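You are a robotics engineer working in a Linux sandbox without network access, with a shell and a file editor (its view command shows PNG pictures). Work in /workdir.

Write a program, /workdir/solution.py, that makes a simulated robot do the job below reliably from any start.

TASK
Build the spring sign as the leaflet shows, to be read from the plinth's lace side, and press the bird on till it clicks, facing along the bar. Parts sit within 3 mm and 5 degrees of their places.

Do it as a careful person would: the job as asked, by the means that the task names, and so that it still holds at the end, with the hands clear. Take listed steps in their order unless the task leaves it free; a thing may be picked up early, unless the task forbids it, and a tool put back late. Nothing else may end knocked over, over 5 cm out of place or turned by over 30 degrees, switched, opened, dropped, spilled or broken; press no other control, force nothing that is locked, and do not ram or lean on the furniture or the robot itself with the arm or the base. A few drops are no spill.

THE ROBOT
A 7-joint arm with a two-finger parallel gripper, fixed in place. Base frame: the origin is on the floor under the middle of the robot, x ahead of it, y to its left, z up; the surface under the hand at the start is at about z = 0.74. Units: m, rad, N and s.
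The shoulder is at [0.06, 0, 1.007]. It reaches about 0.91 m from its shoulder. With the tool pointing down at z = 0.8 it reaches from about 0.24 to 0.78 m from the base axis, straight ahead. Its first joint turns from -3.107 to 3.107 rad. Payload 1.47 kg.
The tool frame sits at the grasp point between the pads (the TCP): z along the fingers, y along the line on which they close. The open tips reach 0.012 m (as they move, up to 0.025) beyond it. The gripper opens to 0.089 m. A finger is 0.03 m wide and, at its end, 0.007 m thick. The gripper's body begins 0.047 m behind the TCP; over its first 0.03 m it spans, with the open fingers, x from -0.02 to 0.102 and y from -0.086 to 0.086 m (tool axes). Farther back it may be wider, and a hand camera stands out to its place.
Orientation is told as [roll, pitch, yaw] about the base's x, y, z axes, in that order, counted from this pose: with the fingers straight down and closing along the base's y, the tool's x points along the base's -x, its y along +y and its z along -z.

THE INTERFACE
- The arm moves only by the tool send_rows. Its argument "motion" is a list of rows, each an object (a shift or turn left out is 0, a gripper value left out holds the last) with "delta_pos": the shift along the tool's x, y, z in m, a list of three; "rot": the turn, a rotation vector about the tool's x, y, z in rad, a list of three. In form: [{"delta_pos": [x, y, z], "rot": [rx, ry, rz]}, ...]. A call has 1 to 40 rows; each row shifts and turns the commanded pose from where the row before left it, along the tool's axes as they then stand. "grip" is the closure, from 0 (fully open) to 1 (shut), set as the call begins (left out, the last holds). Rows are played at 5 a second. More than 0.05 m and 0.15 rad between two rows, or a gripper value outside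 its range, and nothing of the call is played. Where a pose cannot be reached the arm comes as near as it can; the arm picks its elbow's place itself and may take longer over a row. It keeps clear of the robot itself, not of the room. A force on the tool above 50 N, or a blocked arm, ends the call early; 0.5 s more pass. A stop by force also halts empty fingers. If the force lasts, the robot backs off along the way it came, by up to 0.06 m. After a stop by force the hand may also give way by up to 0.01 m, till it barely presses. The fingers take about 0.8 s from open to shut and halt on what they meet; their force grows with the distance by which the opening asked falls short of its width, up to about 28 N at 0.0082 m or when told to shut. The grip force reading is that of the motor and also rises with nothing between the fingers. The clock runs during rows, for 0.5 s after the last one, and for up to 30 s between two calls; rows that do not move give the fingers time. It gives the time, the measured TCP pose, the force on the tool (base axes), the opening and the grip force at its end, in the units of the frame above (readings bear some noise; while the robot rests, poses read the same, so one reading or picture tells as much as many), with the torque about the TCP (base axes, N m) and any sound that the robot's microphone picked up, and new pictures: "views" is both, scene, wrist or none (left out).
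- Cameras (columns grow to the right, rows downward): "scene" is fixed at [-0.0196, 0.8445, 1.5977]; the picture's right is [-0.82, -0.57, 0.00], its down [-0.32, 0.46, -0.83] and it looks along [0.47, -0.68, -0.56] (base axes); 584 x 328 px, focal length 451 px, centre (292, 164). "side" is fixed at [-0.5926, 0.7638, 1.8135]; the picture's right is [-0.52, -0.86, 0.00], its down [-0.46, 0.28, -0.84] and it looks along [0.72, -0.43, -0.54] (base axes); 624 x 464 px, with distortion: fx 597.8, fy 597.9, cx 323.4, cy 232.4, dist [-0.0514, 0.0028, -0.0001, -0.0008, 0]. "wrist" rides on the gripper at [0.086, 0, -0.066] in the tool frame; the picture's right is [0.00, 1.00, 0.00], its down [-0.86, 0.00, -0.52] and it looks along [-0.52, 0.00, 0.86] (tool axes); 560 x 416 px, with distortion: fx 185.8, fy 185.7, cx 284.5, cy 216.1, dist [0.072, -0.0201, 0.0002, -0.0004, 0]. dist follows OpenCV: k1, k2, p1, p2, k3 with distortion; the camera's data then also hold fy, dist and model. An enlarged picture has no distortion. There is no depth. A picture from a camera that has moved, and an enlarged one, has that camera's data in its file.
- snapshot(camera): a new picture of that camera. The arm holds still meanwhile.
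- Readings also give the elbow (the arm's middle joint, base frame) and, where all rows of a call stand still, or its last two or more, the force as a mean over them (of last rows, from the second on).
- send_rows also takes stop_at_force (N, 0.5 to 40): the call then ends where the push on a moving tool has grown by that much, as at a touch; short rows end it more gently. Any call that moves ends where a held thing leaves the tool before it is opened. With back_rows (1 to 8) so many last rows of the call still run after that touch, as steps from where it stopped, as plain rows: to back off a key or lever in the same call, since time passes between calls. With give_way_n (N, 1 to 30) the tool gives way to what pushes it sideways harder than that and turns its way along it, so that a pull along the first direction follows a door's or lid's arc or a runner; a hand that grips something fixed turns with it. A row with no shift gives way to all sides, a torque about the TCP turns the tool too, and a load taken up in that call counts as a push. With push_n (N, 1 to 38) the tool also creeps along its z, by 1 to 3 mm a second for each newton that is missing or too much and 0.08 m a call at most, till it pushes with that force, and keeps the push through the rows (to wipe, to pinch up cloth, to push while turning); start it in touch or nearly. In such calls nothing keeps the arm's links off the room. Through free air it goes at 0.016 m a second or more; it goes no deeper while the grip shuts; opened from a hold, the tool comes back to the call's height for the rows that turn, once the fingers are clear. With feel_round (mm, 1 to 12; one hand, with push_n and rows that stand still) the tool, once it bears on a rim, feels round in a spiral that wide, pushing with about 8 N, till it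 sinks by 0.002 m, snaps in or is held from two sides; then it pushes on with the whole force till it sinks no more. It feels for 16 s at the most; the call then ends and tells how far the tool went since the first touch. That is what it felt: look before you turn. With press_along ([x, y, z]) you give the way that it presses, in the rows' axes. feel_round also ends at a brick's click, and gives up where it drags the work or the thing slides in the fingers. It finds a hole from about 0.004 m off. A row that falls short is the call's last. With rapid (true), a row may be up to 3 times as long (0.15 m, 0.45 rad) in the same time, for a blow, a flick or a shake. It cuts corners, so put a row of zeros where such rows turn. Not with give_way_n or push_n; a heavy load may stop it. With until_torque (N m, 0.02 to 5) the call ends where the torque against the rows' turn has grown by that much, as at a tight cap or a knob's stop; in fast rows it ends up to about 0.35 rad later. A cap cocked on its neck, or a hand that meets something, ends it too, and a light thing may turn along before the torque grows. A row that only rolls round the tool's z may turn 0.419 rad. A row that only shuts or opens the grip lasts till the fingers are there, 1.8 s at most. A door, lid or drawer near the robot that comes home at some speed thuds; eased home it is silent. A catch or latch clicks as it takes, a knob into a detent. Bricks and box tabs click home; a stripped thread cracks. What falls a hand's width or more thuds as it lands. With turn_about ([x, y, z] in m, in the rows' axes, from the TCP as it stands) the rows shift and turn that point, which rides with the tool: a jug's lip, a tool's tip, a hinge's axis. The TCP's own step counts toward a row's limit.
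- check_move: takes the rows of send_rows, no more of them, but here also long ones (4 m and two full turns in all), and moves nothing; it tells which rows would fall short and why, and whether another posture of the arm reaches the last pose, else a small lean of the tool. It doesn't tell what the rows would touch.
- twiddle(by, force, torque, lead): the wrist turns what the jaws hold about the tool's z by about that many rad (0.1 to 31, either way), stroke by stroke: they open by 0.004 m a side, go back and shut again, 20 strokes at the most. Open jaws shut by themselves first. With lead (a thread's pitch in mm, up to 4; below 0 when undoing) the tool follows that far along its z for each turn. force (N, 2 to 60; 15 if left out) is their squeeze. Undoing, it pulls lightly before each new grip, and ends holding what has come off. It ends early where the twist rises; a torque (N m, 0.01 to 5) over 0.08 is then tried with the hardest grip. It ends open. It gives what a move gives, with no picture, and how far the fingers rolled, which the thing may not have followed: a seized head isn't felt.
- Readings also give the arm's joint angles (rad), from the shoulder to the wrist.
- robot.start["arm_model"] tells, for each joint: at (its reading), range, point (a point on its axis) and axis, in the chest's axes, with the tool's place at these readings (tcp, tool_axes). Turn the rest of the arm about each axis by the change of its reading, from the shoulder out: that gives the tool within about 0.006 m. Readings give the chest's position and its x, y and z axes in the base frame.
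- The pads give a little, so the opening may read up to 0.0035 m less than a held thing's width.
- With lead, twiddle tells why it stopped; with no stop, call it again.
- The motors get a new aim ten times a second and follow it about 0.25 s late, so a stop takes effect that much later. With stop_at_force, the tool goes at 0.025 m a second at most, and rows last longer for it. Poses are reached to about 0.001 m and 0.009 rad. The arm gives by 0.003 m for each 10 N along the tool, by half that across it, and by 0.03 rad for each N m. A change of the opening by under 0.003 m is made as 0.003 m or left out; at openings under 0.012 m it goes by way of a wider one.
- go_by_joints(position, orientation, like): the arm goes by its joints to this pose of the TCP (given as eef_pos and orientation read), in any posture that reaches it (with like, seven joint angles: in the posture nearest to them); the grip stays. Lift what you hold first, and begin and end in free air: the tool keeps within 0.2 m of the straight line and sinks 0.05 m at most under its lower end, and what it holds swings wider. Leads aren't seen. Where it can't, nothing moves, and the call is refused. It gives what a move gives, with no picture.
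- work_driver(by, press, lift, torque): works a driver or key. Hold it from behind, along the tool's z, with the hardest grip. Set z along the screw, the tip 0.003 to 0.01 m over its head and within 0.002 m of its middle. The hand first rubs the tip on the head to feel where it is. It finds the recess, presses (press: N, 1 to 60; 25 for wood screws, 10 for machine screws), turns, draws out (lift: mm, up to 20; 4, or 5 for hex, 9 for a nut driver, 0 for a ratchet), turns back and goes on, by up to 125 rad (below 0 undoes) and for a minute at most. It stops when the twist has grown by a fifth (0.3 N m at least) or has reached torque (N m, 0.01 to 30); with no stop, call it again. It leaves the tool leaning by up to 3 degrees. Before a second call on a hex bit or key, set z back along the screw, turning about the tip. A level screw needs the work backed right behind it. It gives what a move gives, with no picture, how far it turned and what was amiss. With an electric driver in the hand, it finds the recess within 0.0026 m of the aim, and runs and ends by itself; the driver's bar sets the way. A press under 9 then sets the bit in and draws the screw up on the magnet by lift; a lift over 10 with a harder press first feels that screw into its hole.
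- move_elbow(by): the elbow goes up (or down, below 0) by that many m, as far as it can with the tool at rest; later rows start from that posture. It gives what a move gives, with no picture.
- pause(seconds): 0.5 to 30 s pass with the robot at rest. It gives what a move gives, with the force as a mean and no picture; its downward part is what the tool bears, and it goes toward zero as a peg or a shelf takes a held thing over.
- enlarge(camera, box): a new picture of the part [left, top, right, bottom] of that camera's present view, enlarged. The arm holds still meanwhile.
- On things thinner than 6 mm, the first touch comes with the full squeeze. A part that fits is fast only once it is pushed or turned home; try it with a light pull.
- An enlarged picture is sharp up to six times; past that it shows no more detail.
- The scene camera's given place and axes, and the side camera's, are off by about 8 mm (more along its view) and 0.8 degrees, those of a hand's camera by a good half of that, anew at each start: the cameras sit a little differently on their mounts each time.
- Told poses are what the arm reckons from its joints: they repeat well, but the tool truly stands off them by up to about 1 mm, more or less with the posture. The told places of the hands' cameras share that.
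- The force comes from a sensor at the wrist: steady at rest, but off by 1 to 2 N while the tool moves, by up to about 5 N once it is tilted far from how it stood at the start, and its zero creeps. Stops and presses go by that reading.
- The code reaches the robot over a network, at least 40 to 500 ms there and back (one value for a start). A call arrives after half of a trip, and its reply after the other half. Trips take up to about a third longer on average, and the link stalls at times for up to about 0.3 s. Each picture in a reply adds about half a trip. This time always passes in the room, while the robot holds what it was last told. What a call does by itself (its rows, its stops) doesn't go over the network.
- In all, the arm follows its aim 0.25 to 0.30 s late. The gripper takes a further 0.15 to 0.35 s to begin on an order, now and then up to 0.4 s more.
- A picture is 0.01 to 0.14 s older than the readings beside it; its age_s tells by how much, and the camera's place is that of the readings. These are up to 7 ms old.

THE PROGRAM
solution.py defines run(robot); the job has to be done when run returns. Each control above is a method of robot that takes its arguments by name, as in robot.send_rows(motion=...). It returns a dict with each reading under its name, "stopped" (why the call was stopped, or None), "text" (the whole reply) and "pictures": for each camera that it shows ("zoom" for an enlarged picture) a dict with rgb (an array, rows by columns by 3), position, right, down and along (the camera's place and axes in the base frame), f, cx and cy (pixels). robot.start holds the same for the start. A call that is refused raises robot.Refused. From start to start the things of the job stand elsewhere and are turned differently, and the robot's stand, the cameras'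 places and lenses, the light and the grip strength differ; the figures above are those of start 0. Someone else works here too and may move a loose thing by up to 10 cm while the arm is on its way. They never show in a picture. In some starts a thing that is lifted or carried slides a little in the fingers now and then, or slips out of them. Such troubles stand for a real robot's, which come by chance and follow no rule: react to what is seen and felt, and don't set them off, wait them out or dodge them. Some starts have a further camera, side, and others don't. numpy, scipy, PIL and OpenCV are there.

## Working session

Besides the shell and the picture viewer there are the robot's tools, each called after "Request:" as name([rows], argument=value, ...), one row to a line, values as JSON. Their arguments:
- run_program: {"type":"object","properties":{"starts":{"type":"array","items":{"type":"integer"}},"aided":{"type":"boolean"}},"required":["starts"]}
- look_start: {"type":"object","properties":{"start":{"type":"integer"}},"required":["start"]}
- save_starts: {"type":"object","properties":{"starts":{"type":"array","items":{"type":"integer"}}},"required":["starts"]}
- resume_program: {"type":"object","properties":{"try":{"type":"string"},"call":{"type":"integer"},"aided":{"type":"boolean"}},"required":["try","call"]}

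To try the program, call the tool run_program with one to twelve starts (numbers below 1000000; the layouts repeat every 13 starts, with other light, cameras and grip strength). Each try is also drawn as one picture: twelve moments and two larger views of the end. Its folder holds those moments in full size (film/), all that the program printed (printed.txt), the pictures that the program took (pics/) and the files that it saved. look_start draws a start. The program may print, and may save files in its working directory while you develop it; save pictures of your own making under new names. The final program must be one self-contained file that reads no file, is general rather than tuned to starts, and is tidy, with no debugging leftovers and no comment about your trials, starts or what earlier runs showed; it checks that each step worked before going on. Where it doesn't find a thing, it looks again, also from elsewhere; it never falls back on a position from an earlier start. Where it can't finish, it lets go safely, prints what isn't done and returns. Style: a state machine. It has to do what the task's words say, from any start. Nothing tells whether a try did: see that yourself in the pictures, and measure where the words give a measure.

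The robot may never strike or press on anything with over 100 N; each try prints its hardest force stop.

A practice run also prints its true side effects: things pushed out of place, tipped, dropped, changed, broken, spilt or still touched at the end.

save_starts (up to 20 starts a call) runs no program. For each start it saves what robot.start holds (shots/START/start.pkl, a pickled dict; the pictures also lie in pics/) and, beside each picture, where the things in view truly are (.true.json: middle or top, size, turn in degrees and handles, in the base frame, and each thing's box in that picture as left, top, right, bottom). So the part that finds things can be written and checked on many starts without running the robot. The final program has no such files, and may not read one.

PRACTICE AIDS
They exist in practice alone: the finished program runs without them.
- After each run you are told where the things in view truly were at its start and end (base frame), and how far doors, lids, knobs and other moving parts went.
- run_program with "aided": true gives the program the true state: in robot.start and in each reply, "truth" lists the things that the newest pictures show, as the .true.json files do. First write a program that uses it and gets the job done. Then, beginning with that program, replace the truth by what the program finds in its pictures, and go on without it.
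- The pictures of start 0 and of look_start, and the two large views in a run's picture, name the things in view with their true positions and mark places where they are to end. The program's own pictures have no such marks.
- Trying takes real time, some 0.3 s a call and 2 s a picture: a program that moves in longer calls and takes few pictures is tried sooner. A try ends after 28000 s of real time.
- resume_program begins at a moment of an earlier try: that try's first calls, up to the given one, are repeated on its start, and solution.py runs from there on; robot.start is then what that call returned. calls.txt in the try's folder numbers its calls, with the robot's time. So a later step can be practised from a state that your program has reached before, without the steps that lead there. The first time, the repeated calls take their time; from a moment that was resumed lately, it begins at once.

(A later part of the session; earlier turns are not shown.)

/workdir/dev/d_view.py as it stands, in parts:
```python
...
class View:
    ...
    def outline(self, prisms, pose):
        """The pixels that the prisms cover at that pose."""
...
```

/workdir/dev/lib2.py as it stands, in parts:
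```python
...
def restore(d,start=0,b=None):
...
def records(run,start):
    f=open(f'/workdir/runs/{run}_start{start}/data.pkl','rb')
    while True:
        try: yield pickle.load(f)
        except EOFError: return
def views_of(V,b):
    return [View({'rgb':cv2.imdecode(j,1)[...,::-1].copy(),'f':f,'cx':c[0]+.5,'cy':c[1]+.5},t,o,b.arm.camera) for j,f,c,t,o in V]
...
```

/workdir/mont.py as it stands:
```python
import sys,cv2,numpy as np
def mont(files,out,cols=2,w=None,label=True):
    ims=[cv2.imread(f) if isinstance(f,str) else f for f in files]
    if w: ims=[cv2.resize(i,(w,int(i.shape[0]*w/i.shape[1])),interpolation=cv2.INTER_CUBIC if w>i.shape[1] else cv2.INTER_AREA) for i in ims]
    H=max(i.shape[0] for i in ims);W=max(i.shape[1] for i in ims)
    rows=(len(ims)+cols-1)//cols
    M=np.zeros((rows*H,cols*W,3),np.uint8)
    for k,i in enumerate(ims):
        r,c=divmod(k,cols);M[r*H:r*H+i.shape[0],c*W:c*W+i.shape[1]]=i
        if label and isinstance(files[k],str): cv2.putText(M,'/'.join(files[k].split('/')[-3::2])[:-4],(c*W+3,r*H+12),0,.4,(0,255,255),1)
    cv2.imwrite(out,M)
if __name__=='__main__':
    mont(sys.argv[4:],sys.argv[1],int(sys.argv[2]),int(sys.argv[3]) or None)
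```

View /workdir/runs/025_start47/film.png

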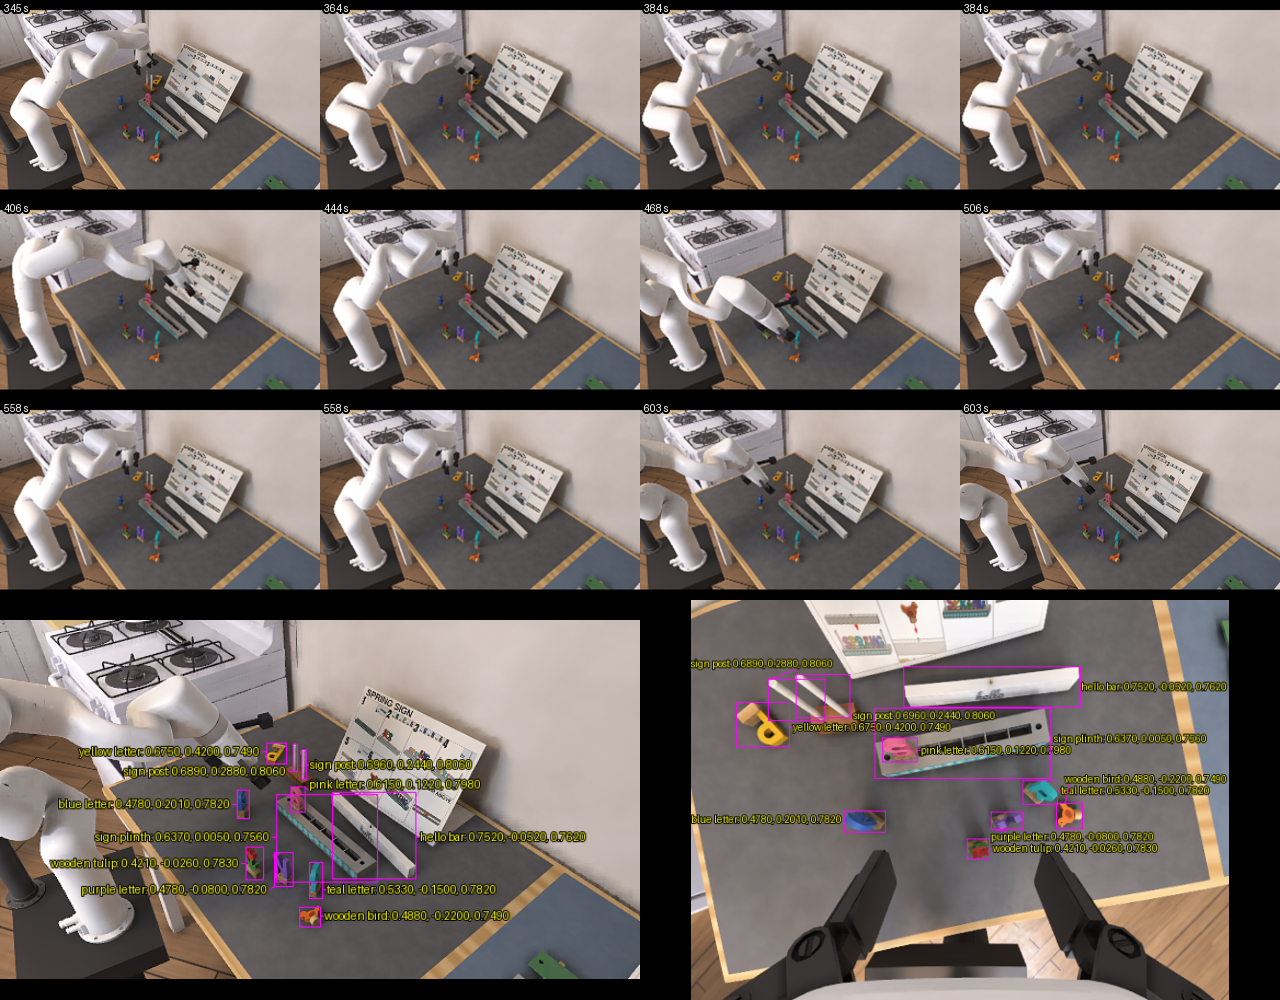

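```bash
cd /workdir && grep ' found ' runs/025_start47/notes.txt | cut -c1-150 | head -30; python3 mont.py v/a.jpg 4 320 runs/025_start47/d00[1-8]*.jpg; cat dev/e_find.py
```

```text
 28 c166 found bar: lead 0.00 (752.3 -53.0 740.3 | -0.2 -0.1 -84.4)
 28 c166 found post holder: lead 0.00 (690.8 267.5 740.1 | 0.0 -0.1 -81.5)
 29 c166 found P: lead 0.00 (704.1 445.3 751.4 | -46.8 -101.3 95.1)
 36 c166 found R: lead 0.00 (533.7 -151.8 740.2 | -0.0 -0.0 -135.1)
 38 c166 found tulip: lead 0.00 (420.9 -29.4 740.2 | -0.0 0.0 103.4)
 44 c166 found N: lead 0.00 (477.4 -82.6 740.2 | -0.1 -0.0 -67.3)
 45 c166 found G: lead 0.00 (476.7 198.0 740.2 | 0.1 0.0 52.4)
 45 c166 found left post: lead 0.00 (693.8 243.2 746.1 | -0.3 0.1 -81.5)
 45 c166 found right post: lead 0.00 (686.1 293.6 746.3 | 4.4 3.4 -81.5)
 51 c166 found bird: lead 0.00 (489.4 -245.3 753.1 | 5.9 -134.3 -114.7)
 69 c181 found bar: lead 0.00 (752.0 -52.6 740.4 | -0.2 -0.1 -84.4)
 69 c181 found post holder: lead 0.00 (690.6 268.2 740.2 | 0.0 -0.0 -81.7)
 73 c181 found P: lead 0.00 (704.6 445.4 751.4 | -46.9 -101.2 95.1)
 81 c181 found R: lead 0.00 (533.8 -151.3 740.3 | -0.0 -0.1 -135.0)
 89 c181 found tulip: lead 0.00 (421.0 -29.6 740.2 | -0.0 -0.0 -77.9)
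 90 c181 found N: lead 0.00 (477.6 -82.6 740.2 | -0.1 -0.0 -67.2)
 92 c181 found G: lead 0.00 (476.9 198.3 740.2 | 0.1 0.0 52.3)
 92 c181 found left post: lead 0.00 (693.8 242.9 746.2 | -0.3 -0.1 -81.7)
 92 c181 found right post: lead 0.00 (687.8 293.5 746.3 | 2.9 2.9 -81.7)
100 c181 found bird: lead 0.00 (489.4 -244.9 753.2 | 5.8 -134.3 -114.8)
118 c195 found bar: lead 0.00 (751.6 -54.1 740.4 | -0.3 -0.2 -84.5)
119 c195 found post holder: lead 0.00 (690.7 266.2 740.1 | 0.0 0.0 -81.6)
120 c195 found P: lead 0.00 (704.1 443.9 751.4 | -46.8 -101.3 95.1)
121 c195 found R: lead 0.00 (533.2 -152.4 740.3 | -0.0 -0.2 -134.8)
122 c195 found tulip: lead 0.00 (420.5 -29.8 740.2 | -0.0 0.0 -76.7)
128 c195 found N: lead 0.00 (476.9 -83.0 740.2 | -0.1 -0.0 -66.7)
130 c195 found G: lead 0.00 (476.7 197.2 740.1 | 0.1 0.1 52.1)
130 c195 found left post: lead 0.00 (693.8 242.2 746.1 | -0.4 0.1 -81.6)
130 c195 found right post: lead 0.00 (687.0 292.0 746.4 | 4.5 3.4 -81.6)
137 c195 found bird: lead 0.00 (488.5 -245.8 753.2 | 5.0 -134.6 -115.1)
# ---------------------------------------------------------------- finding things

class Thing:
    """Something on the table: its shape, the ways it can rest, and where it was last seen."""

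    def __init__(self, name, shape, colours, rests=(np.eye(4),), likenesses=(np.eye(4),), heart=None):
        self.name, self.shape, self.rests = name, shape, rests
        self.likenesses = likenesses    # turns that leave it looking the same
        self.painted = {c: [p for p in shape.prisms if p.colour == c] for c in colours}
        painted = [p.box[:3, 3] for prisms in self.painted.values() for p in prisms]
        self.heart = np.mean(painted or [shape.middle], 0) if heart is None else np.array(heart)
        self.pose, self.fitted = None, False

    @property
    def body(self):
        return self.shape, self.pose

    def spread(self, axis):
        """How far it stands out from that axis through its heart."""
        return np.linalg.norm(np.cross(self.shape.corners - self.heart, axis), axis=1).max()

    def resting(self, rest, yaw, spot, level):
        """Its pose at rest on the level, with its heart over the spot."""
        pose = turned(z=yaw) @ rest
        return shifted(pose, np.r_[spot[:2] - apply(pose, self.heart)[:2], level - self.shape.lowest(pose)])


class Window(View):
    """A small square out of a view, round a point, with the pixels of some colours marked."""

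    SIZE = 110

    def __init__(self, view, point, radius, colours, others):
        middle = view.project(point)
        stretch = np.sqrt(1 + ((middle - view.centre) ** 2).sum() / view.f ** 2)
        scale = self.SIZE / 2 * view.pixel_size(point) / (radius * stretch)
        corner = self.SIZE / 2 - scale * middle
        cx, cy = corner + scale * view.centre + 0.5
        blank = np.zeros((self.SIZE, self.SIZE, 3), np.uint8)
        super().__init__({"rgb": blank, "f": view.f * scale, "cx": cx, "cy": cy}, view.tool, view.opening, view.camera)

        def cut(mask):
            return cv2.warpAffine(np.float32(mask), np.c_[scale * np.eye(2), corner], (self.SIZE, self.SIZE)) > 0.5

        self.usable = cut(view.clear_of_hand)
        self.masks = {colour: cut(view.mask(colour)) for colour in colours}
        self.untaken = self.usable & ~self.covered(others)
        self.trust = np.where(self.untaken, 1.0, 0.4) * self.usable
        self.ring = np.ones((2 * int(np.clip(7 * MM / self.pixel_size(point), 2, 7)) + 1,) * 2, np.uint8)


def likeness(thing, pose, windows):
    """How well the thing's outline at that pose matches the coloured pixels, from 0 to 1."""
    hit = miss = 0.0
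    for window in windows:
        for colour, prisms in thing.painted.items():
            inside, mask = window.outline(prisms, pose), window.mask(colour)
            around = cv2.dilate(inside, window.ring) > inside
            hit += window.trust[(inside > 0) & mask].sum()
            miss += window.trust[(inside > 0) & ~mask].sum() + np.count_nonzero(around & mask & window.untaken)
    return hit / (hit + miss + 30)


def centred(thing, pose, windows):
    """The pose, shifted so that its outline's centre falls on that of the coloured pixels."""
    prisms, shifts = sum(thing.painted.values(), []), []
    for window in windows:
        inside = window.outline(prisms, pose)
        near = cv2.dilate(inside, window.ring, iterations=3) > 0
        mask = np.any([window.mask(colour) for colour in thing.painted], 0)
        a, b = (cv2.moments(np.uint8(m & window.untaken), True) for m in (inside > 0, mask & near))
        if min(a["m00"], b["m00"]) > 20:
            ends = window.on_level([(m["m10"] / m["m00"], m["m01"] / m["m00"]) for m in (a, b)],
                                   apply(pose, thing.heart)[2])
            shifts.append(ends[1] - ends[0])
    return shifted(pose, np.median(shifts, 0)) if shifts else pose


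def climb(thing, pose, windows, steps, on_level):
    """Shift and turn the pose, in ever smaller steps, for as long as its likeness grows."""
    axes, best = pose[:3, :3] if on_level else np.eye(3), likeness(thing, pose, windows)
    moves = [np.r_[axis, 0, 0, 0] for axis in axes[:3 - on_level]]
    moves += [np.r_[0, 0, 0, axis / thing.spread(axis)] for axis in axes[2 * on_level:]]
    for step in steps:
        for _ in range(12):
            before = best
            for move in moves:
                for sign in (1, -1):
                    trial = pose @ frame(thing.heart) @ nudge(sign * step * move) @ frame(-thing.heart)
                    score = likeness(thing, trial, windows)
                    if score > best:
                        best, pose = score, trial
                        break
            if best == before:
                break
    return pose


class Table:
    """The table top: its level, and its outline as the largest grey patch of each view."""

    def __init__(self, views, level):
        self.level, points = level, []
        for view in views:
            grey = (view.hsv[1] < 0.2) & ~view.mask("white") & view.clear_of_hand
            grey = cv2.morphologyEx(np.uint8(grey), cv2.MORPH_OPEN, np.ones((7, 7)))
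            patches = cv2.findContours(grey, cv2.RETR_EXTERNAL, cv2.CHAIN_APPROX_SIMPLE)[0]
            points.append(view.on_level(max(patches, key=cv2.contourArea)[:, 0], level)[:, :2])
        self.outline = cv2.convexHull(np.float32(np.vstack(points) / MM))

    def margin(self, point):
        """How far inside the edge the point lies."""
        return cv2.pointPolygonTest(self.outline, (point[0] / MM, point[1] / MM), True) * MM


def seeds(thing, heights, views, others, table):
    """The likeliest points for the thing's heart at those heights, from the blobs of its colours."""
    least = 0.25 * min(np.prod(np.sort(2 * p.half)[:2]) for p in sum(thing.painted.values(), []))
    masks, points = [], []
    for view in views:
        mask = np.uint8(np.any([view.mask(colour) for colour in thing.painted], 0) & ~view.covered(others))
        _, labels, stats, centres = cv2.connectedComponentsWithStats(cv2.morphologyEx(mask, cv2.MORPH_CLOSE, np.ones((3, 3))))
        areas = stats[:, 4] * np.array([view.pixel_size(point) for point in view.on_level(centres, heights[0])]) ** 2
        small = areas < 8 * thing.shape.radius ** 2
        masks.append(mask & small[labels])
        points += [point for height in heights for point in view.on_level(centres, height)[small & (areas > least)]
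                   if table.margin(point) > -10 * MM]

    def backing(point):
        total = 0.0
        for view, mask in zip(views, masks):
            (u, v), r = view.project(point), 0.3 * thing.shape.radius / view.pixel_size(point)
            patch = mask[max(int(v - r), 0):max(int(v + r) + 1, 0), max(int(u - r), 0):max(int(u + r) + 1, 0)]
            total += np.sqrt(patch.sum()) / (2 * r + 1) if view.within(np.array([u, v])) else 0.3
        return total

    chosen = []
    for point in sorted(points, key=backing, reverse=True):
        if all(np.linalg.norm(point - other) > 0.4 * thing.shape.radius for other in chosen):
            chosen.append(point)
    return chosen[:4]


def windows_at(thing, point, views, others):
    return [Window(view, point, 1.25 * thing.shape.radius + 12 * MM, thing.painted, others)
            for view in views if view.within(view.project(point), -0.6 * thing.shape.radius / view.pixel_size(point))]


def best_first(entries):
    return sorted(entries, key=lambda entry: -entry[0])


def turned_round(thing, up, place, windows, table):
    """With that direction of the thing up, the poses that match better than their neighbours in yaw."""
    count = max(24, int(2 * np.pi * thing.spread(up) / (18 * MM)))
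    poses = [centred(thing, place(2 * np.pi * k / count), windows) for k in range(count)]
    scores = np.array([likeness(thing, pose, windows) for pose in poses])
    peaks = np.flatnonzero((scores >= np.roll(scores, 1)) & (scores >= np.roll(scores, -1)))
    return [(scores[k], poses[k], windows) for k in peaks if table.margin(apply(poses[k], thing.shape.middle)) > -20 * MM]


def guesses_at_rest(thing, views, others, table):
    """Rough poses of the thing on the bare table, as (score, pose, windows)."""
    for rest in thing.rests:
        height = apply(thing.resting(rest, 0, np.zeros(2), table.level), thing.heart)[2]
        for seed in seeds(thing, [height], views, others, table):
            yield from turned_round(thing, rest[2, :3], lambda yaw: thing.resting(rest, yaw, seed, table.level),
                                    windows_at(thing, seed, views, others), table)


def guesses_tumbled(thing, views, others, table):
    """Rough poses of a thing that may lean or lie on something else, as (score, pose, windows)."""
    others = [(shape, pose) for shape, pose in others if shape is not PLINTH]
    long_axis = np.eye(3)[np.argmax(thing.shape.hi - thing.shape.lo)]
    lying = turned(y=np.arcsin(long_axis[2]))
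    steps = max(3, round(thing.shape.radius / (20 * MM)))
    for seed in seeds(thing, table.level + np.arange(8, 130, 6) * MM, views, others, table):
        windows = windows_at(thing, seed, views, others)
        for pitch in np.linspace(-90, 90, 2 * steps + 1):
            for roll in range(0, 1 if abs(pitch) == 90 or thing.shape is POST else 360, 45):
                tilt = turned(y=pitch * DEG) @ turned(x=roll * DEG) @ lying @ frame(-thing.heart)
                if -15 * MM < seed[2] + thing.shape.lowest(tilt) - table.level < 110 * MM:
                    yield from turned_round(thing, tilt[2, :3], lambda yaw: flat_frame(*seed, yaw) @ tilt, windows, table)


def by_its_peg(pose, views, others, level):
    """The bar's pose, or the same rolled half round, whichever has the peg where the views show wood."""
    def wood(trial):
        X, seen = apply(trial, np.outer((39, 41, 43), UP) * MM), [0.3] * 3
        for view in views:
            shown = view.within(view.project(X)) & ~view.hidden(X, [(BEAM, trial), *others])
            seen += [view.mask("wood")[v, u] for u, v in np.int32(view.project(X)[shown].round())]
        return np.mean(seen) - (BAR.lowest(trial) < level - 5 * MM)

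    return max(pose, pose @ frame(BEAM.hi[2] * UP) @ turned(x=np.pi), key=wood)


def search(thing, views, others, table, guess=None):
    """The poses that explain the pictures, as (score, pose, support), the best first.  The guess is tried too."""
    step = max(0.7 * MM, thing.shape.radius / 80)

    def judged(poses, on_level):
        pose, support = fit_from(thing.shape, poses, views, ON_TABLE if on_level else ANYHOW, 0.75, others=others,
                                 reaches=step / MM * np.array([4, 3, 2, 1.2]))
        if thing.shape is BAR:
            pose = by_its_peg(pose, views, others, table.level)
        heart = apply(pose, thing.heart)
        if thing.shape.lowest(pose) < table.level - 5 * MM or all(view.hidden(heart[None], others)[0] for view in views):
            return 0.0, pose, 0.0
        score = support * likeness(thing, pose, windows_at(thing, heart, views, others))
        return score * (1 if on_level else 0.88), pose, support

    def ranked(rough, on_level):
        starts = [climb(thing, pose, windows, step * np.array([4, 2, 1] if on_level else [8, 4, 2, 1]), on_level)
                  for _, pose, windows in best_first(rough)[:6 if on_level else 12]]
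        found = best_first(judged([pose], on_level) for pose in starts + [guess] * (guess is not None))
        if found and thing.shape is BAR:
            slid = [found[0][1] @ frame(s * MM * X_AXIS) for s in sorted(range(-96, 97, 8), key=abs)]
            found[0] = judged(slid, on_level)
        return found

    found = ranked(guesses_at_rest(thing, views, others, table), True)
    if len(thing.rests) > 1 and (not found or found[0][2] < 0.8):
        found += ranked(guesses_tumbled(thing, views, others, table), False)
    return best_first(found)


def fit_held(thing, held, views, others):
    """A held thing's pose, and its support.  The further it has moved in the fingers, the clearer that must show."""
    tool, pose = views[0].tool, views[0].tool @ held
    up = unit(tool[2, :3] * (1, 0, 1))
    pad = tool @ frame((tip_of(views[0].opening) - 15 * MM) * UP, np.c_[np.cross(Y_AXIS, up), Y_AXIS, up])
    swings = sorted(np.arange(-6, 7) * 3 * MM / max(thing.shape.radius, 40 * MM), key=abs)

    def better(best, margin, doubt, drops=(0,), swings=(0,), sides=(0,)):
        guesses = [pad @ nudge(np.array([side * MM, 0, -drop * MM, 0, swing, 0])) @ inv(pad) @ pose
                   for side, swing, drop in product(sides, swings, drops)]
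        trial = fit_from(thing.shape, guesses, views, doubt, reaches=(1.5, 1.2, 0.8, 0.6), pivot=pad, others=others)
        return trial if trial[1] > best[1] + margin else best

    best = better(better((pose, 0.0), 0, SLID), 0, HANGING)
    if best[1] < 0.92:
        best = better(best, 0.04, HANGING, (2, -2, *range(4, 19, 2)))
    if best[1] < 0.82:
        best = better(best, 0.08, HANGING, range(-3, 25, 3), swings)
    if best[1] < 0.78:
        best = better(best, 0.12, SHOVED, range(-3, 25, 3), swings, (4, -4))
    return best


def same_pose(thing, a, b, distance, angle):
    for turn in thing.likenesses:
        gap = apart(a @ frame(thing.heart), b @ turn @ frame(thing.heart))
        if gap[0] < distance and gap[1] < angle:
            return True
    return False


def find_plinth(views, level):
    """The plinth's score and pose, by matching its pattern of slots to each view laid flat."""
    cell, origin = 3 * MM, np.array([0.15, -0.7])
    grid = np.stack(np.meshgrid(np.arange(300), np.arange(467)), -1) * cell + origin
    points = np.c_[grid.reshape(-1, 2), np.full(grid.size // 2, level + PLINTH_TOP)]
    pattern = np.full((141, 141), 0.35, np.float32)
    for k, loop in enumerate(PLINTH.prisms[0].loops):
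        cv2.fillPoly(pattern, [np.int32((loop / cell + 70) * 8)], float(k == 0), shift=3)
    pattern, found = cv2.GaussianBlur(pattern[56:85, 8:133], (0, 0), 0.8), []
    for view in views:
        U = view.project(points).reshape(grid.shape)
        flat, matches = view.sample(np.log(view.rgb.mean(2) + 10), U), []
        flat[~view.within(U)] = np.median(flat)
        for yaw in range(-180, 0, 2):
            spin = cv2.getRotationMatrix2D((150, 233), yaw, 1) + [[0, 0, 100], [0, 0, 17]]
            spun = cv2.warpAffine(flat, spin, (500, 500), borderValue=float(np.median(flat[::9, ::9])))
            _, score, _, corner = cv2.minMaxLoc(cv2.matchTemplate(spun, pattern, cv2.TM_CCOEFF_NORMED))
            x, y = cv2.invertAffineTransform(spin) @ (corner[0] + 62, corner[1] + 14, 1) * cell + origin
            matches.append((score, flat_frame(x, y, level, yaw * DEG)))
        score, pose = best_first(matches)[0]
        pose, support = fit(PLINTH, pose, [view], ON_TABLE, (6, 4, 3, 2))
        found.append((score * support, pose))
    return best_first(found)[0]


def fit_mount(pose, views):
    """Correct the camera's mount till all views agree on the plinth.  Gives the plinth's pose and support."""
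    shifts = sorted(product(range(-30, 31, 10), range(-30, 31, 10), [0]), key=np.linalg.norm)
    guesses, matches = [shifted(pose, np.multiply(shift, MM)) for shift in shifts], []
    for view in views:
        own, support = fit_from(PLINTH, guesses, [view], MOUNT_DOUBT, 0.85, reaches=(6, 4, 2.5, 1.5, 1))
        matches.append([column[:None if support > 0.7 else 0] for column in match_edges(view, PLINTH, own, MM, ())])
    return fit(PLINTH, pose, views, ON_TABLE * (1, 1, 20, 1, 1, 1), (30, 3, 2, 1, 0.6),
               mount_doubt=MOUNT_DOUBT, matches=matches)


def lace_share(pose, views):
    """How much of the plinth's face at -y is lace, in the views that face it; None if none does."""
    X = apply(pose, np.array([(x, -33, z) for x in range(-165, 166, 3) for z in range(6, 28, 3)]) * MM)
    shares = []
    for view in views:
        U = view.project(X)
        if unit(apply(inv(pose), view.pose[:3, 3]))[1] < -0.3 and view.within(U).mean() > 0.7:
            hue, saturation, _ = view.sample(view.hsv.transpose(1, 2, 0), U[view.within(U)])[:, 0].T
            shares.append(np.mean((hue > 160) & (hue < 205) & (saturation > 0.15)))
    return max(shares, default=None)
```

View /workdir/v/a.jpg

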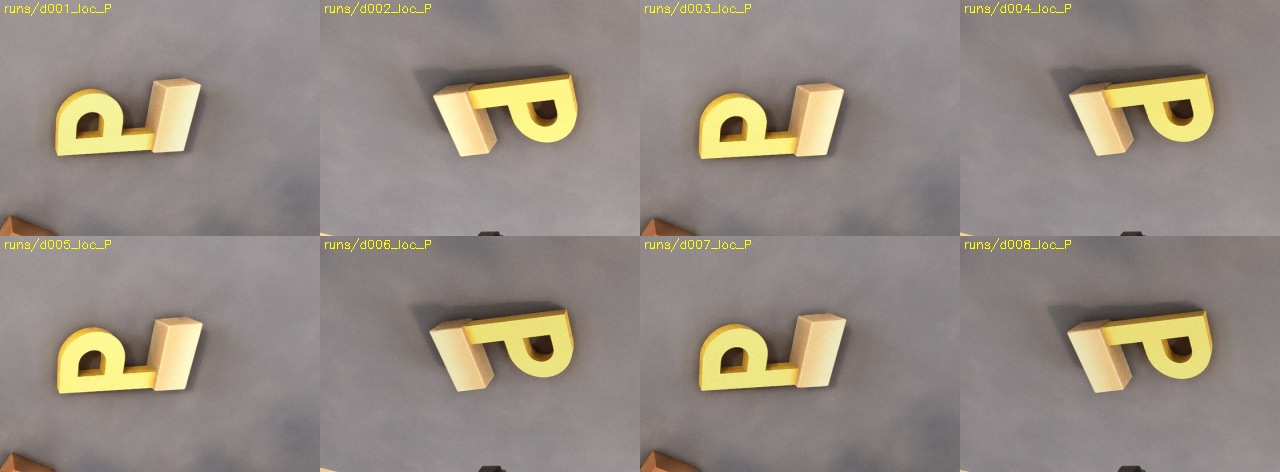

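```bash
cd /workdir && cat dev/d_view.py dev/c_cat.py dev/lib2.py
```

```text
# ---------------------------------------------------------------- pictures

TABLE_LEVEL = 0.74

# Hue from, hue to (degrees) and least saturation of each colour, after white balance.
COLOURS = {"pink": (315, 352, 0.22), "yellow": (39, 62, 0.52), "teal": (162, 198, 0.35),
           "purple": (248, 295, 0.25), "blue": (210, 238, 0.42), "red": (352, 12, 0.45),
           "green": (80, 150, 0.28), "orange": (8, 33, 0.55), "brown": (16, 31, 0.42), "wood": (28, 46, 0.15)}


class Camera:
    """The wrist camera: where it sits on the tool, its lens and its colour cast."""

    def __init__(self, picture, tool):
        axes = Rotation.from_matrix(np.array([picture[k] for k in ("right", "down", "along")]).T).as_matrix()
        self.mount = inv(tool) @ frame(picture["position"], axes)
        self.size = np.array(picture["rgb"].shape[1::-1])
        self.K = np.array([[picture["f"], 0, picture["cx"]], [0, picture.get("fy", picture["f"]), picture["cy"]],
                           [0, 0, 1]], float)
        self.dist = np.array(picture.get("dist", np.zeros(5)), float)
        self.gains = np.ones(3, np.float32)

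    def pixels(self, tool, X):
        """Where the points show in the plain picture."""
        Y = apply(inv(tool @ self.mount), X)
        Y = np.clip(Y / np.maximum(Y[:, 2:], MM), -1.7, 1.7) * (1, 1, 0) + UP
        return cv2.projectPoints(Y, np.zeros(3), np.zeros(3), self.K, self.dist)[0][:, 0]

    def balance(self, rgb):
        """Take the colour cast from the greyish pixels of a picture."""
        pixels = cv2.blur(rgb, (5, 5)).reshape(-1, 3).astype(np.float32)
        pixels = pixels[(pixels.min(1) > 40) & (pixels.max(1) < 240)]
        tint = pixels / pixels.mean(1, keepdims=True)
        cast = np.ones(3)
        for spread in (0.25, 0.12, 0.06):
            cast = np.median(tint[np.abs(tint - cast).max(1) < spread], 0)
        self.gains = (1 / cast).astype(np.float32)


class View:
    """An enlarged wrist picture, with the tool's pose and opening at the time."""

    def __init__(self, picture, tool, opening, camera):
        self.raw, self.tool, self.opening, self.camera = picture["rgb"], tool, opening, camera
        self.hand = hand_in_view(opening)
        self.f, self.centre = picture["f"], np.array([picture["cx"], picture["cy"]]) - 0.5
        self.size = np.array(self.raw.shape[1::-1])
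        self.masks = {}

    @property
    def pose(self):
        return self.tool @ self.camera.mount

    @cached_property
    def rgb(self):
        return cv2.GaussianBlur(self.raw.astype(np.float32) * self.camera.gains, (0, 0), 0.7)

    @cached_property
    def hsv(self):
        return cv2.cvtColor(self.rgb, cv2.COLOR_RGB2HSV).transpose(2, 0, 1)

    @cached_property
    def clear_of_hand(self):
        return cv2.dilate(self.outline(self.hand.prisms, self.tool), np.ones((3, 3))) == 0

    def mask(self, colour):
        """The pixels of that colour."""
        if colour not in self.masks:
            hue, saturation, value = self.hsv
            if colour == "white":
                ground = np.percentile(value[self.clear_of_hand], 25)
                found = (saturation < 0.18) & (value > min(1.6 * ground, 200))
            elif colour == "pale":    # white, or a narrow stripe that is paler than what lies beside it
                width = 2 * int(11 * MM / self.pixel_size(self.on_level(self.size / 2, TABLE_LEVEL)[0])) + 3
                beside = cv2.morphologyEx(value, cv2.MORPH_OPEN, np.ones((width, width)))
                found = self.mask("white") | (saturation < 0.2) & (value > 1.3 * beside + 5)
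            else:
                first, last, least = COLOURS[colour]
                found = ((hue - first) % 360 <= (last - first) % 360) & (saturation > least) & (value > 30)
            self.masks[colour] = found & self.clear_of_hand
        return self.masks[colour]

    def flatten(self, Y):
        return Y[..., :2] / np.maximum(Y[..., 2:], 5 * MM) * self.f + self.centre

    def project(self, X):
        return self.flatten(apply(inv(self.pose), X))

    def on_level(self, U, z):
        """Where the rays through the pixels meet the level z."""
        pose, U = self.pose, np.atleast_2d(U)
        rays = np.c_[(U - self.centre) / self.f, np.ones(len(U))] @ pose[:3, :3].T
        return pose[:3, 3] + rays * (z - pose[2, 3]) / np.minimum(rays[:, 2:], -0.01)

    def pixel_size(self, point):
        return max(apply(inv(self.pose), point)[2], 5 * MM) / self.f

    def within(self, U, margin=0):
        return ((U >= margin) & (U <= self.size - 1 - margin)).all(-1)

    def sample(self, image, U):
        U = np.float32(U).reshape(len(U), -1, 2)
        return cv2.remap(image, U[..., 0], U[..., 1], cv2.INTER_LINEAR, borderMode=cv2.BORDER_REPLICATE)

    def hidden(self, X, others):
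        """Which points the hand or the other things (shape and pose) hide."""
        eye, hit = self.pose[:3, 3], np.zeros(len(X), bool)
        for shape, pose in [(self.hand, self.tool), *others]:
            back = inv(pose)
            hit |= shape.hides(apply(back, X), apply(back, eye))
        return hit

    def covered(self, bodies):
        """The pixels that the things (shape and pose) cover."""
        sheet = np.zeros(self.size[::-1], np.uint8)
        for shape, pose in bodies:
            sheet |= self.outline(shape.hull.prisms, pose)
        return cv2.dilate(sheet, np.ones((3, 3))) > 0

    def outline(self, prisms, pose):
        """The pixels that the prisms cover at that pose."""
        sheet = np.zeros(self.size[::-1], np.uint8)
        T = inv(self.pose) @ pose
        eye = inv(T)[:3, 3]
        for prism in prisms:
            walls = np.int32(self.flatten(apply(T, prism.walls)).clip(-9000, 9000) * 8)
            cap = 3 if (eye - prism.box[:3, 3]) @ prism.axes[:3, 2] > 0 else 0
            cv2.fillPoly(sheet, np.split(walls[:, cap].copy(), prism.splits), 1, shift=3)
            for wall in walls[((eye - prism.walls[:, 0]) * prism.normals).sum(1) > 0]:
                cv2.fillConvexPoly(sheet, wall, 1, shift=3)
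        return sheet


# ---------------------------------------------------------------- fitting a shape to the edges in pictures

ON_TABLE = np.array([10 * MM, 10 * MM, 0.05 * MM, 0.001, 0.001, 0.2])
ANYHOW = np.array([10 * MM] * 3 + [0.2] * 3)
SLID = np.array([0.15 * MM, 0.2 * MM, 4 * MM, 0.002, 0.002, 0.002])
HANGING = np.array([0.15 * MM, 0.2 * MM, 4 * MM, 0.005, 0.05, 0.005])
SHOVED = np.array([3 * MM, 0.2 * MM, 4 * MM, 0.005, 0.05, 0.005])
MOUNT_DOUBT = np.array([8 * MM] * 3 + [0.015] * 3)
POSTURE_DOUBT = np.array([0.2 * MM] * 3 + [0.0006] * 3)


def match_edges(view, shape, pose, reach, others):
    """For the shape's visible edge points, the nearest strong edge of the picture across them."""
    X, tangent, outline = shape.edges_seen(apply(inv(pose), view.pose[:3, 3]))
    U = view.project(apply(pose, X))
    along = view.project(apply(pose, X + 0.1 * MM * tangent)) - U
    pixel = view.pixel_size(apply(pose, shape.middle))
    keep = view.within(U, 4) & (np.linalg.norm(along, axis=1) > 0.01 * MM / pixel)
    keep[keep] = ~view.hidden(apply(pose, X[keep]), others)
    X, U, along, outline = X[keep], U[keep], unit(along[keep]), outline[keep]
    across = along[:, ::-1] * (1, -1)
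    if not len(X):
        return X, U, across, outline, np.zeros(0)
    width = max(reach / pixel, 2.0)
    s = np.arange(-np.ceil(width) - 1, np.ceil(width) + 1.1, 0.5)
    line = U[:, None] + s[:, None] * across[:, None]
    profile = sum(view.sample(view.rgb, line + k * along[:, None]) for k in (-1.5, 0, 1.5)) / 3
    step = np.linalg.norm(profile[:, 2:] - profile[:, :-2], axis=2)
    peaks = step[:, 1:-1] * (step[:, 1:-1] >= step[:, 2:]) * (step[:, 1:-1] > step[:, :-2])
    i, j = np.arange(len(U)), (np.sqrt(peaks) * np.exp(-0.5 * (s[2:-2] / width) ** 2)).argmax(1)
    a, b, c = step[i, j], step[i, j + 1], step[i, j + 2]
    offset = s[j + 2] + 0.25 * np.clip((a - c) / (a - 2 * b + c - 1e-9), -1, 1)
    return X, U + offset[:, None] * across, across, outline, np.clip((peaks[i, j] - 3) / 9, 0, 1)


def fit(shape, pose, views, doubt, reaches=(3, 2, 1, 0.6), others=(), pivot=None, mount_doubt=None, matches=None):
    """Move the shape onto the pictures' edges.  Gives its pose, and the share of its edges that were met.

    doubt is how far it may move along and about the pivot's axes (else the base's, at its middle);
    reaches (mm) is how far each round searches.  With mount_doubt the camera's mount is corrected as well.
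    Edges that are matched already serve for the first round.
    """
    camera, mount = views[0].camera, views[0].camera.mount
    pivot = frame(apply(pose, shape.middle)) if pivot is None else pivot
    local = inv(pivot) @ pose
    spread = np.r_[doubt, np.full(6, 1e-9) if mount_doubt is None else mount_doubt,
                   np.tile(POSTURE_DOUBT * (1 if len(views) > 1 else 1e-6), len(views))]
    x, size = np.zeros(len(spread)), np.repeat([1, shape.radius / 2], 3)
    free = (doubt * size > 0.2 * (doubt * size).max()) / size
    for later, reach in enumerate(reaches):
        if later or matches is None:
            matches = [match_edges(view, shape, pose, reach * MM, others) for view in views]
        for _ in range(4):
            H, b = np.diag(spread ** -2.0), x / spread ** 2
            met, sought = np.eye(6), np.eye(6)
            for k, (view, (X, U, across, outline, strength)) in enumerate(zip(views, matches)):
                if len(X) < 8:
                    continue
                eye = view.pose @ nudge(x[12 + 6 * k:18 + 6 * k])
                W = apply(pose, X)
                Y = apply(inv(eye), W)
                pixel = Y[:, 2] / view.f
                miss = ((view.flatten(Y) - U) * across).sum(1) * pixel
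                g = np.c_[across, -(across * Y[:, :2]).sum(1) / Y[:, 2]]
                gp = g @ eye[:3, :3].T @ pivot[:3, :3]
                J = np.zeros((len(X), len(x)))
                J[:, :6] = np.c_[gp, np.cross(apply(inv(pivot), W) - x[:3], gp)]
                J[:, 6:12] = J[:, 12 + 6 * k:18 + 6 * k] = -np.c_[g, np.cross(Y, g)]
                scale = np.maximum(reach * MM / 3, 0.5 * pixel)
                weight = strength * np.where(outline, 1, 0.5) / (1 + (miss / scale) ** 2)
                weight /= (0.1 * MM + 0.3 * pixel) ** 2 * max(1, len(X) / 100)
                H += J.T @ (J * weight[:, None])
                b += J.T @ (miss * weight)
                good = np.minimum(2 * strength, 1) * (np.abs(miss) < np.maximum(0.5 * MM, pixel))
                pull = J[:, :6] * free * np.where(outline, 1, 0.55)[:, None]
                met += pull.T @ (pull * good[:, None])
                sought += pull.T @ pull
            x -= np.linalg.solve(H, b)
            pose = pivot @ nudge(x[:6]) @ local
            camera.mount = mount if mount_doubt is None else mount @ nudge(x[6:12])
    worst = np.linalg.eigvals(np.linalg.solve(sought, met)).real.min()
    return pose, (worst + (np.trace(met) - 6) / max(np.trace(sought) - 6, 15)) / 2 * (np.trace(sought) > 11)


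def fit_from(shape, poses, views, doubt, enough=0.93, **more):
    """The best fit out of several first guesses."""
    best = None, -1.0
    for pose in poses:
        trial = fit(shape, pose, views, doubt, **more)
        if trial[1] > best[1] + 0.01:
            best = trial
        if best[1] > enough:
            break
    return best


# ---------------------------------------------------------------- the kit (mm)
# A part's frame lies at the middle of its foot, x in the reading direction, z up.

SLOT_X = [(i - 2.5) * 48 * MM for i in range(6)]
HOLE_X = [-157 * MM, 157 * MM]
PLINTH_TOP = 32 * MM
SLOT_DEPTH = 16 * MM
HOLE_DEPTH = 16 * MM
POST_LENGTH = 120 * MM
BAR_HEIGHT = 36 * MM
BAR_HOLE_DEPTH = 14 * MM
PEG_HEIGHT = 9 * MM

PLINTH = Shape([Prism([rectangle(-175, 175, -33, 33)]
                      + [rectangle(x / MM - 22.5, x / MM + 22.5, -10.5, 10.5) for x in SLOT_X]
                      + [circle(x / MM, 0, 6.4) for x in HOLE_X], 0, 32, edges=("top",))], 2)
PLINTH_AND_POSTS = Shape(PLINTH.prisms + [Prism([circle(x / MM, 0, 6, 32)], 32, 135) for x in HOLE_X], 2)
HOLDER = Shape([block(-45, 45, -22, 22, 0, 24, "brown")])
HOLDER_SEATS = [frame((x * MM, 0, 6 * MM)) for x in (-25, 25)]
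POST_TOP = Shape([Prism([circle(0, 0, 5)], 119.8, 120, edges=("top",))])
POST = Shape([Prism([circle(0, 0, 6, 32)], 1, 119, "pale"), Prism([circle(0, 0, 5)], 0, 0.2, edges=("bottom",)),
              *POST_TOP.prisms])
PEG = Shape([Prism([circle(0, 0, 3)], 36.2, 43, "wood"), Prism([circle(0, 0, 2)], 44.8, 45, "wood", edges=("top",))])
BEAM = Shape([block(-172, 172, -11, 11, 0, 35.5, "white")])
BAR = Shape(BEAM.prisms + PEG.prisms, 2)
LEAFLET = Shape([block(-210, 210, 0, 4, 0, 320, "white", axes=turned(x=-35 * DEG))], 6)
BIRD = Shape([plate([arc(0, 23, 17, 12, 0, 360), circle(13, 36, 8.5),
                     np.array([(-11.4, 32), (-28, 39.5), (-25, 27.5), (-16.7, 22.5)])], 12, 12, "orange"),
              plate([np.array([(20.5, 33), (27, 36), (20.5, 39)])], 12, 6, "yellow"),
              Prism([circle(0, 0, 11, 32)], 0, 12, "wood")], 1)


def letter(*figures):
    return Shape([plate(polygons, 20, thickness, colour) for colour, thickness, polygons in figures]
                 + [block(-22, 22, -10, 10, 0, 20, "wood")])


STEM = rectangle(-21, -9, 20, 83.5)
BOWL = [STEM, rectangle(-21, 0, 71.5, 83.5), rectangle(-21, 0, 41.5, 53.5), stroke(0, 62.5, 15, 15, -90, 90)]
LETTERS = {
    "S": letter(("pink", 12, [stroke(0, 64, 15, 13.5, 17, 270), stroke(0, 37, 15, 13.5, 90, -163)])),
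    "P": letter(("yellow", 12, BOWL)),
    "R": letter(("teal", 12, BOWL + [np.array([(-5, 44), (7.7, 20), (20.8, 20), (8, 44)])])),
    "tulip": letter(("red", 12.9, [mirrored([*arc(0, 69.5, 14, 14, -90, 0), (15, 83), (7, 76.5), (0, 85.7)])]),
                    ("green", 12, [mirrored([(6.3, 20), (13.2, 26.5), (19, 36.2), (19.6, 50.1), (11, 43.5),
                                             (4, 34), (4, 58)])])),
    "N": letter(("purple", 12, [STEM, rectangle(9, 21, 20, 83.5),
                                np.array([(-21, 83.5), (-9.3, 83.5), (20.6, 20), (8.8, 20)])])),
    "G": letter(("blue", 12, [stroke(0, 62.5, 15, 15, 14, 180), rectangle(-21, -9, 38.5, 62.5),
                              stroke(0, 38.5, 15, 15, 180, 360), rectangle(9, 21, 38.5, 52.5),
                              rectangle(0.6, 21, 40.5, 52.5)])),
}


# ---------------------------------------------------------------- the hand (tool frame, mm)

FULL_OPENING = 88.7 * MM


def tip_of(opening):
    """How far the finger tips reach beyond the TCP."""
    return np.sqrt((55 * MM) ** 2 - (opening / 2 - 9 * MM) ** 2) - 29.7 * MM


@lru_cache(None)
def hand_of_width(w):
    tip, half = tip_of(w * MM) / MM, w / 2
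    finger = [(16, half, half + 7, tip - 41, tip), (9, half, half + 13.5, tip - 41, tip - 8),
              (15, half + 1, half + 18, tip - 62, tip - 40), (6.5, half + 1, half + 33, tip - 70, tip - 48),
              (6.5, half + 1, 50 + 0.41 * w, -95, -38 - 0.22 * w)]
    fingers = [block(-x, x, s * y0, s * y1, z0, z1) for x, y0, y1, z0, z1 in finger for s in (-1, 1)]
    body = [block(-22, 22, -51, 51, -70, -47), block(-30, 30, -51, 51, -95, -70),
            block(-38, 38, -51, 51, -125, -95), block(-57, -33, -17, 17, -128, -82),
            block(70, 110, -14, 14, -104, -62), block(30, 90, -14, 14, -135, -95),
            block(-46, 46, -52, 52, -290, -122)]
    return Shape(fingers + body), Shape(fingers + body[:1])


def hand_shape(opening):
    return hand_of_width(round(opening / MM))[0]


def hand_in_view(opening):
    return hand_of_width(round(opening / MM))[1]


import glob,pickle,sys,time,io
def note(*a): pass
for _f in sorted(glob.glob('/workdir/dev/[a-h]_*.py')): exec(compile(open(_f).read(),_f,'exec'))
sys.path.insert(0,'/workdir')
from mont import mont
np.set_printoptions(suppress=True,linewidth=200,precision=2)
def six(T): return '(%s | %s)'%(' '.join('%.1f'%v for v in T[:3,3]*1e3),' '.join('%.1f'%v for v in rotvec(T[:3,:3])/DEG))
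class FakeRobot:
    class Refused(Exception): pass
    def __init__(s,start): s.start=pickle.load(open(f'/workdir/shots/{start%13}/start.pkl','rb'))
_B={}
def restore(d,start=0,b=None):
    if b is None:
        if 'b' not in _B: _B['b']=SignBuilder(FakeRobot(start))
        b=_B['b']
    for k in('level','calibrated','bar_has_room','troubles','overviews','sinkings','held','idle_force'):
        if k in d: setattr(b,k,d[k])
    if d['table'] is not None: b.table=Table.__new__(Table);b.table.__dict__.update(d['table'])
    for t,(p,f,n) in zip(b.things,d['things']): t.pose,t.fitted,t.picks=p,f,n
    b.arm.camera.__dict__.update(d['cam']);b.arm.kinematics.__dict__.update(d['kin'])
    b.part=None if d['part'] is None else b.things[d['part']]
    if d['move'] is not None:
        g=Grasp.__new__(Grasp);g.__dict__.update(d['move'][0]);b.move=Move(g,*d['move'][1:])
    if 'arm' in d: b.arm.tool,b.arm.joints,b.arm.opening=d['arm']
    return b
def records(run,start):
    f=open(f'/workdir/runs/{run}_start{start}/data.pkl','rb')
    while True:
        try: yield pickle.load(f)
        except EOFError: return
def views_of(V,b):
    return [View({'rgb':cv2.imdecode(j,1)[...,::-1].copy(),'f':f,'cx':c[0]+.5,'cy':c[1]+.5},t,o,b.arm.camera) for j,f,c,t,o in V]
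def draw(view,items,scale=1):
    im=np.clip(view.raw,0,255).astype(np.uint8)[...,::-1].copy()
    if scale!=1: im=cv2.resize(im,None,fx=scale,fy=scale,interpolation=cv2.INTER_CUBIC)
    for shape,pose in items:
        X,_,o=shape.edges_seen(apply(inv(pose),view.pose[:3,3]))
        if not len(X): continue
        W=apply(pose,X);h=view.hidden(W,[])
        for u,oo in zip((view.project(W[~h])+.5)*scale-.5,o[~h]):
            x,y=int(round(u[0])),int(round(u[1]))
            if 0<=x<im.shape[1] and 0<=y<im.shape[0]: im[y:y+2,x:x+2]=(0,255,0) if oo else (255,255,0)
    return im
```

```bash
cd /workdir && cat > dev/t34.py <<'E'
exec(open('/workdir/dev/lib2.py').read())
for kind,call,V,x,d in records('025',47):
    if kind!='locate': continue
    b=restore(d);views=views_of(V,b);print(b.arm.camera.gains)
    ims=[]
    for v in views:
        m=v.outline(b.part.painted['yellow'],x)>0;m=cv2.erode(np.uint8(m),np.ones((5,5)))>0
        print(call,[np.percentile(c[m],[5,25,50,75,95]).round(2) for c in v.hsv],np.median(v.raw[m],0))
        m=v.outline(b.part.shape.prisms[-1:],x)>0;m=cv2.erode(np.uint8(m),np.ones((5,5)))>0
        print(' wood',[np.percentile(c[m],[5,25,50,75,95]).round(2) for c in v.hsv],np.median(v.raw[m],0))
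    if call>165: break
E
python3 dev/t34.py
```

```text
[0.97 1.02 1.01]
156 [array([40.71, 63.37, 64.59, 65.73, 66.59]), array([0.36, 0.37, 0.38, 0.39, 0.77]), array([178.32, 243.42, 245.52, 246.79, 248.41])] [244. 241. 150.]
 wood [array([34.97, 39.05, 50.85, 63.22, 72.88]), array([0.16, 0.21, 0.3 , 0.4 , 0.5 ]), array([173.02, 212.87, 237.92, 241.38, 247.44])] [243. 223. 164.]
156 [array([39.06, 59.91, 61.01, 62.02, 63.46]), array([0.43, 0.45, 0.46, 0.47, 0.72]), array([155.24, 247.3 , 249.41, 251.16, 253.53])] [254. 245. 134.]
 wood [array([32.85, 37.47, 47.27, 57.16, 67.19]), array([0.2 , 0.26, 0.35, 0.44, 0.58]), array([141.53, 216.7 , 247.08, 247.91, 253.36])] [253. 225. 158.]
[0.97 1.02 1.01]
170 [array([31.89, 45.15, 61.21, 62.1 , 63.41]), array([0.39, 0.42, 0.43, 0.52, 0.78]), array([111.29, 218.73, 246.62, 248.41, 250.56])] [250. 242. 138.]
 wood [array([30.32, 35.94, 44.46, 52.15, 63.92]), array([0.15, 0.25, 0.35, 0.42, 0.53]), array([112.18, 190.14, 243.28, 245.22, 247.99])] [249. 217. 152.]
170 [array([33.2 , 56.47, 59.23, 59.91, 61.62]), array([0.34, 0.45, 0.46, 0.47, 0.75]), array([115.11, 232.9 , 238.17, 239.47, 241.41])] [244. 233. 127.]
 wood [array([30.48, 36.26, 44.38, 52.02, 59.41]), array([0.2 , 0.28, 0.36, 0.45, 0.59]), array([115.02, 191.  , 237.04, 238.55, 240.32])] [243. 211. 145.]
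```

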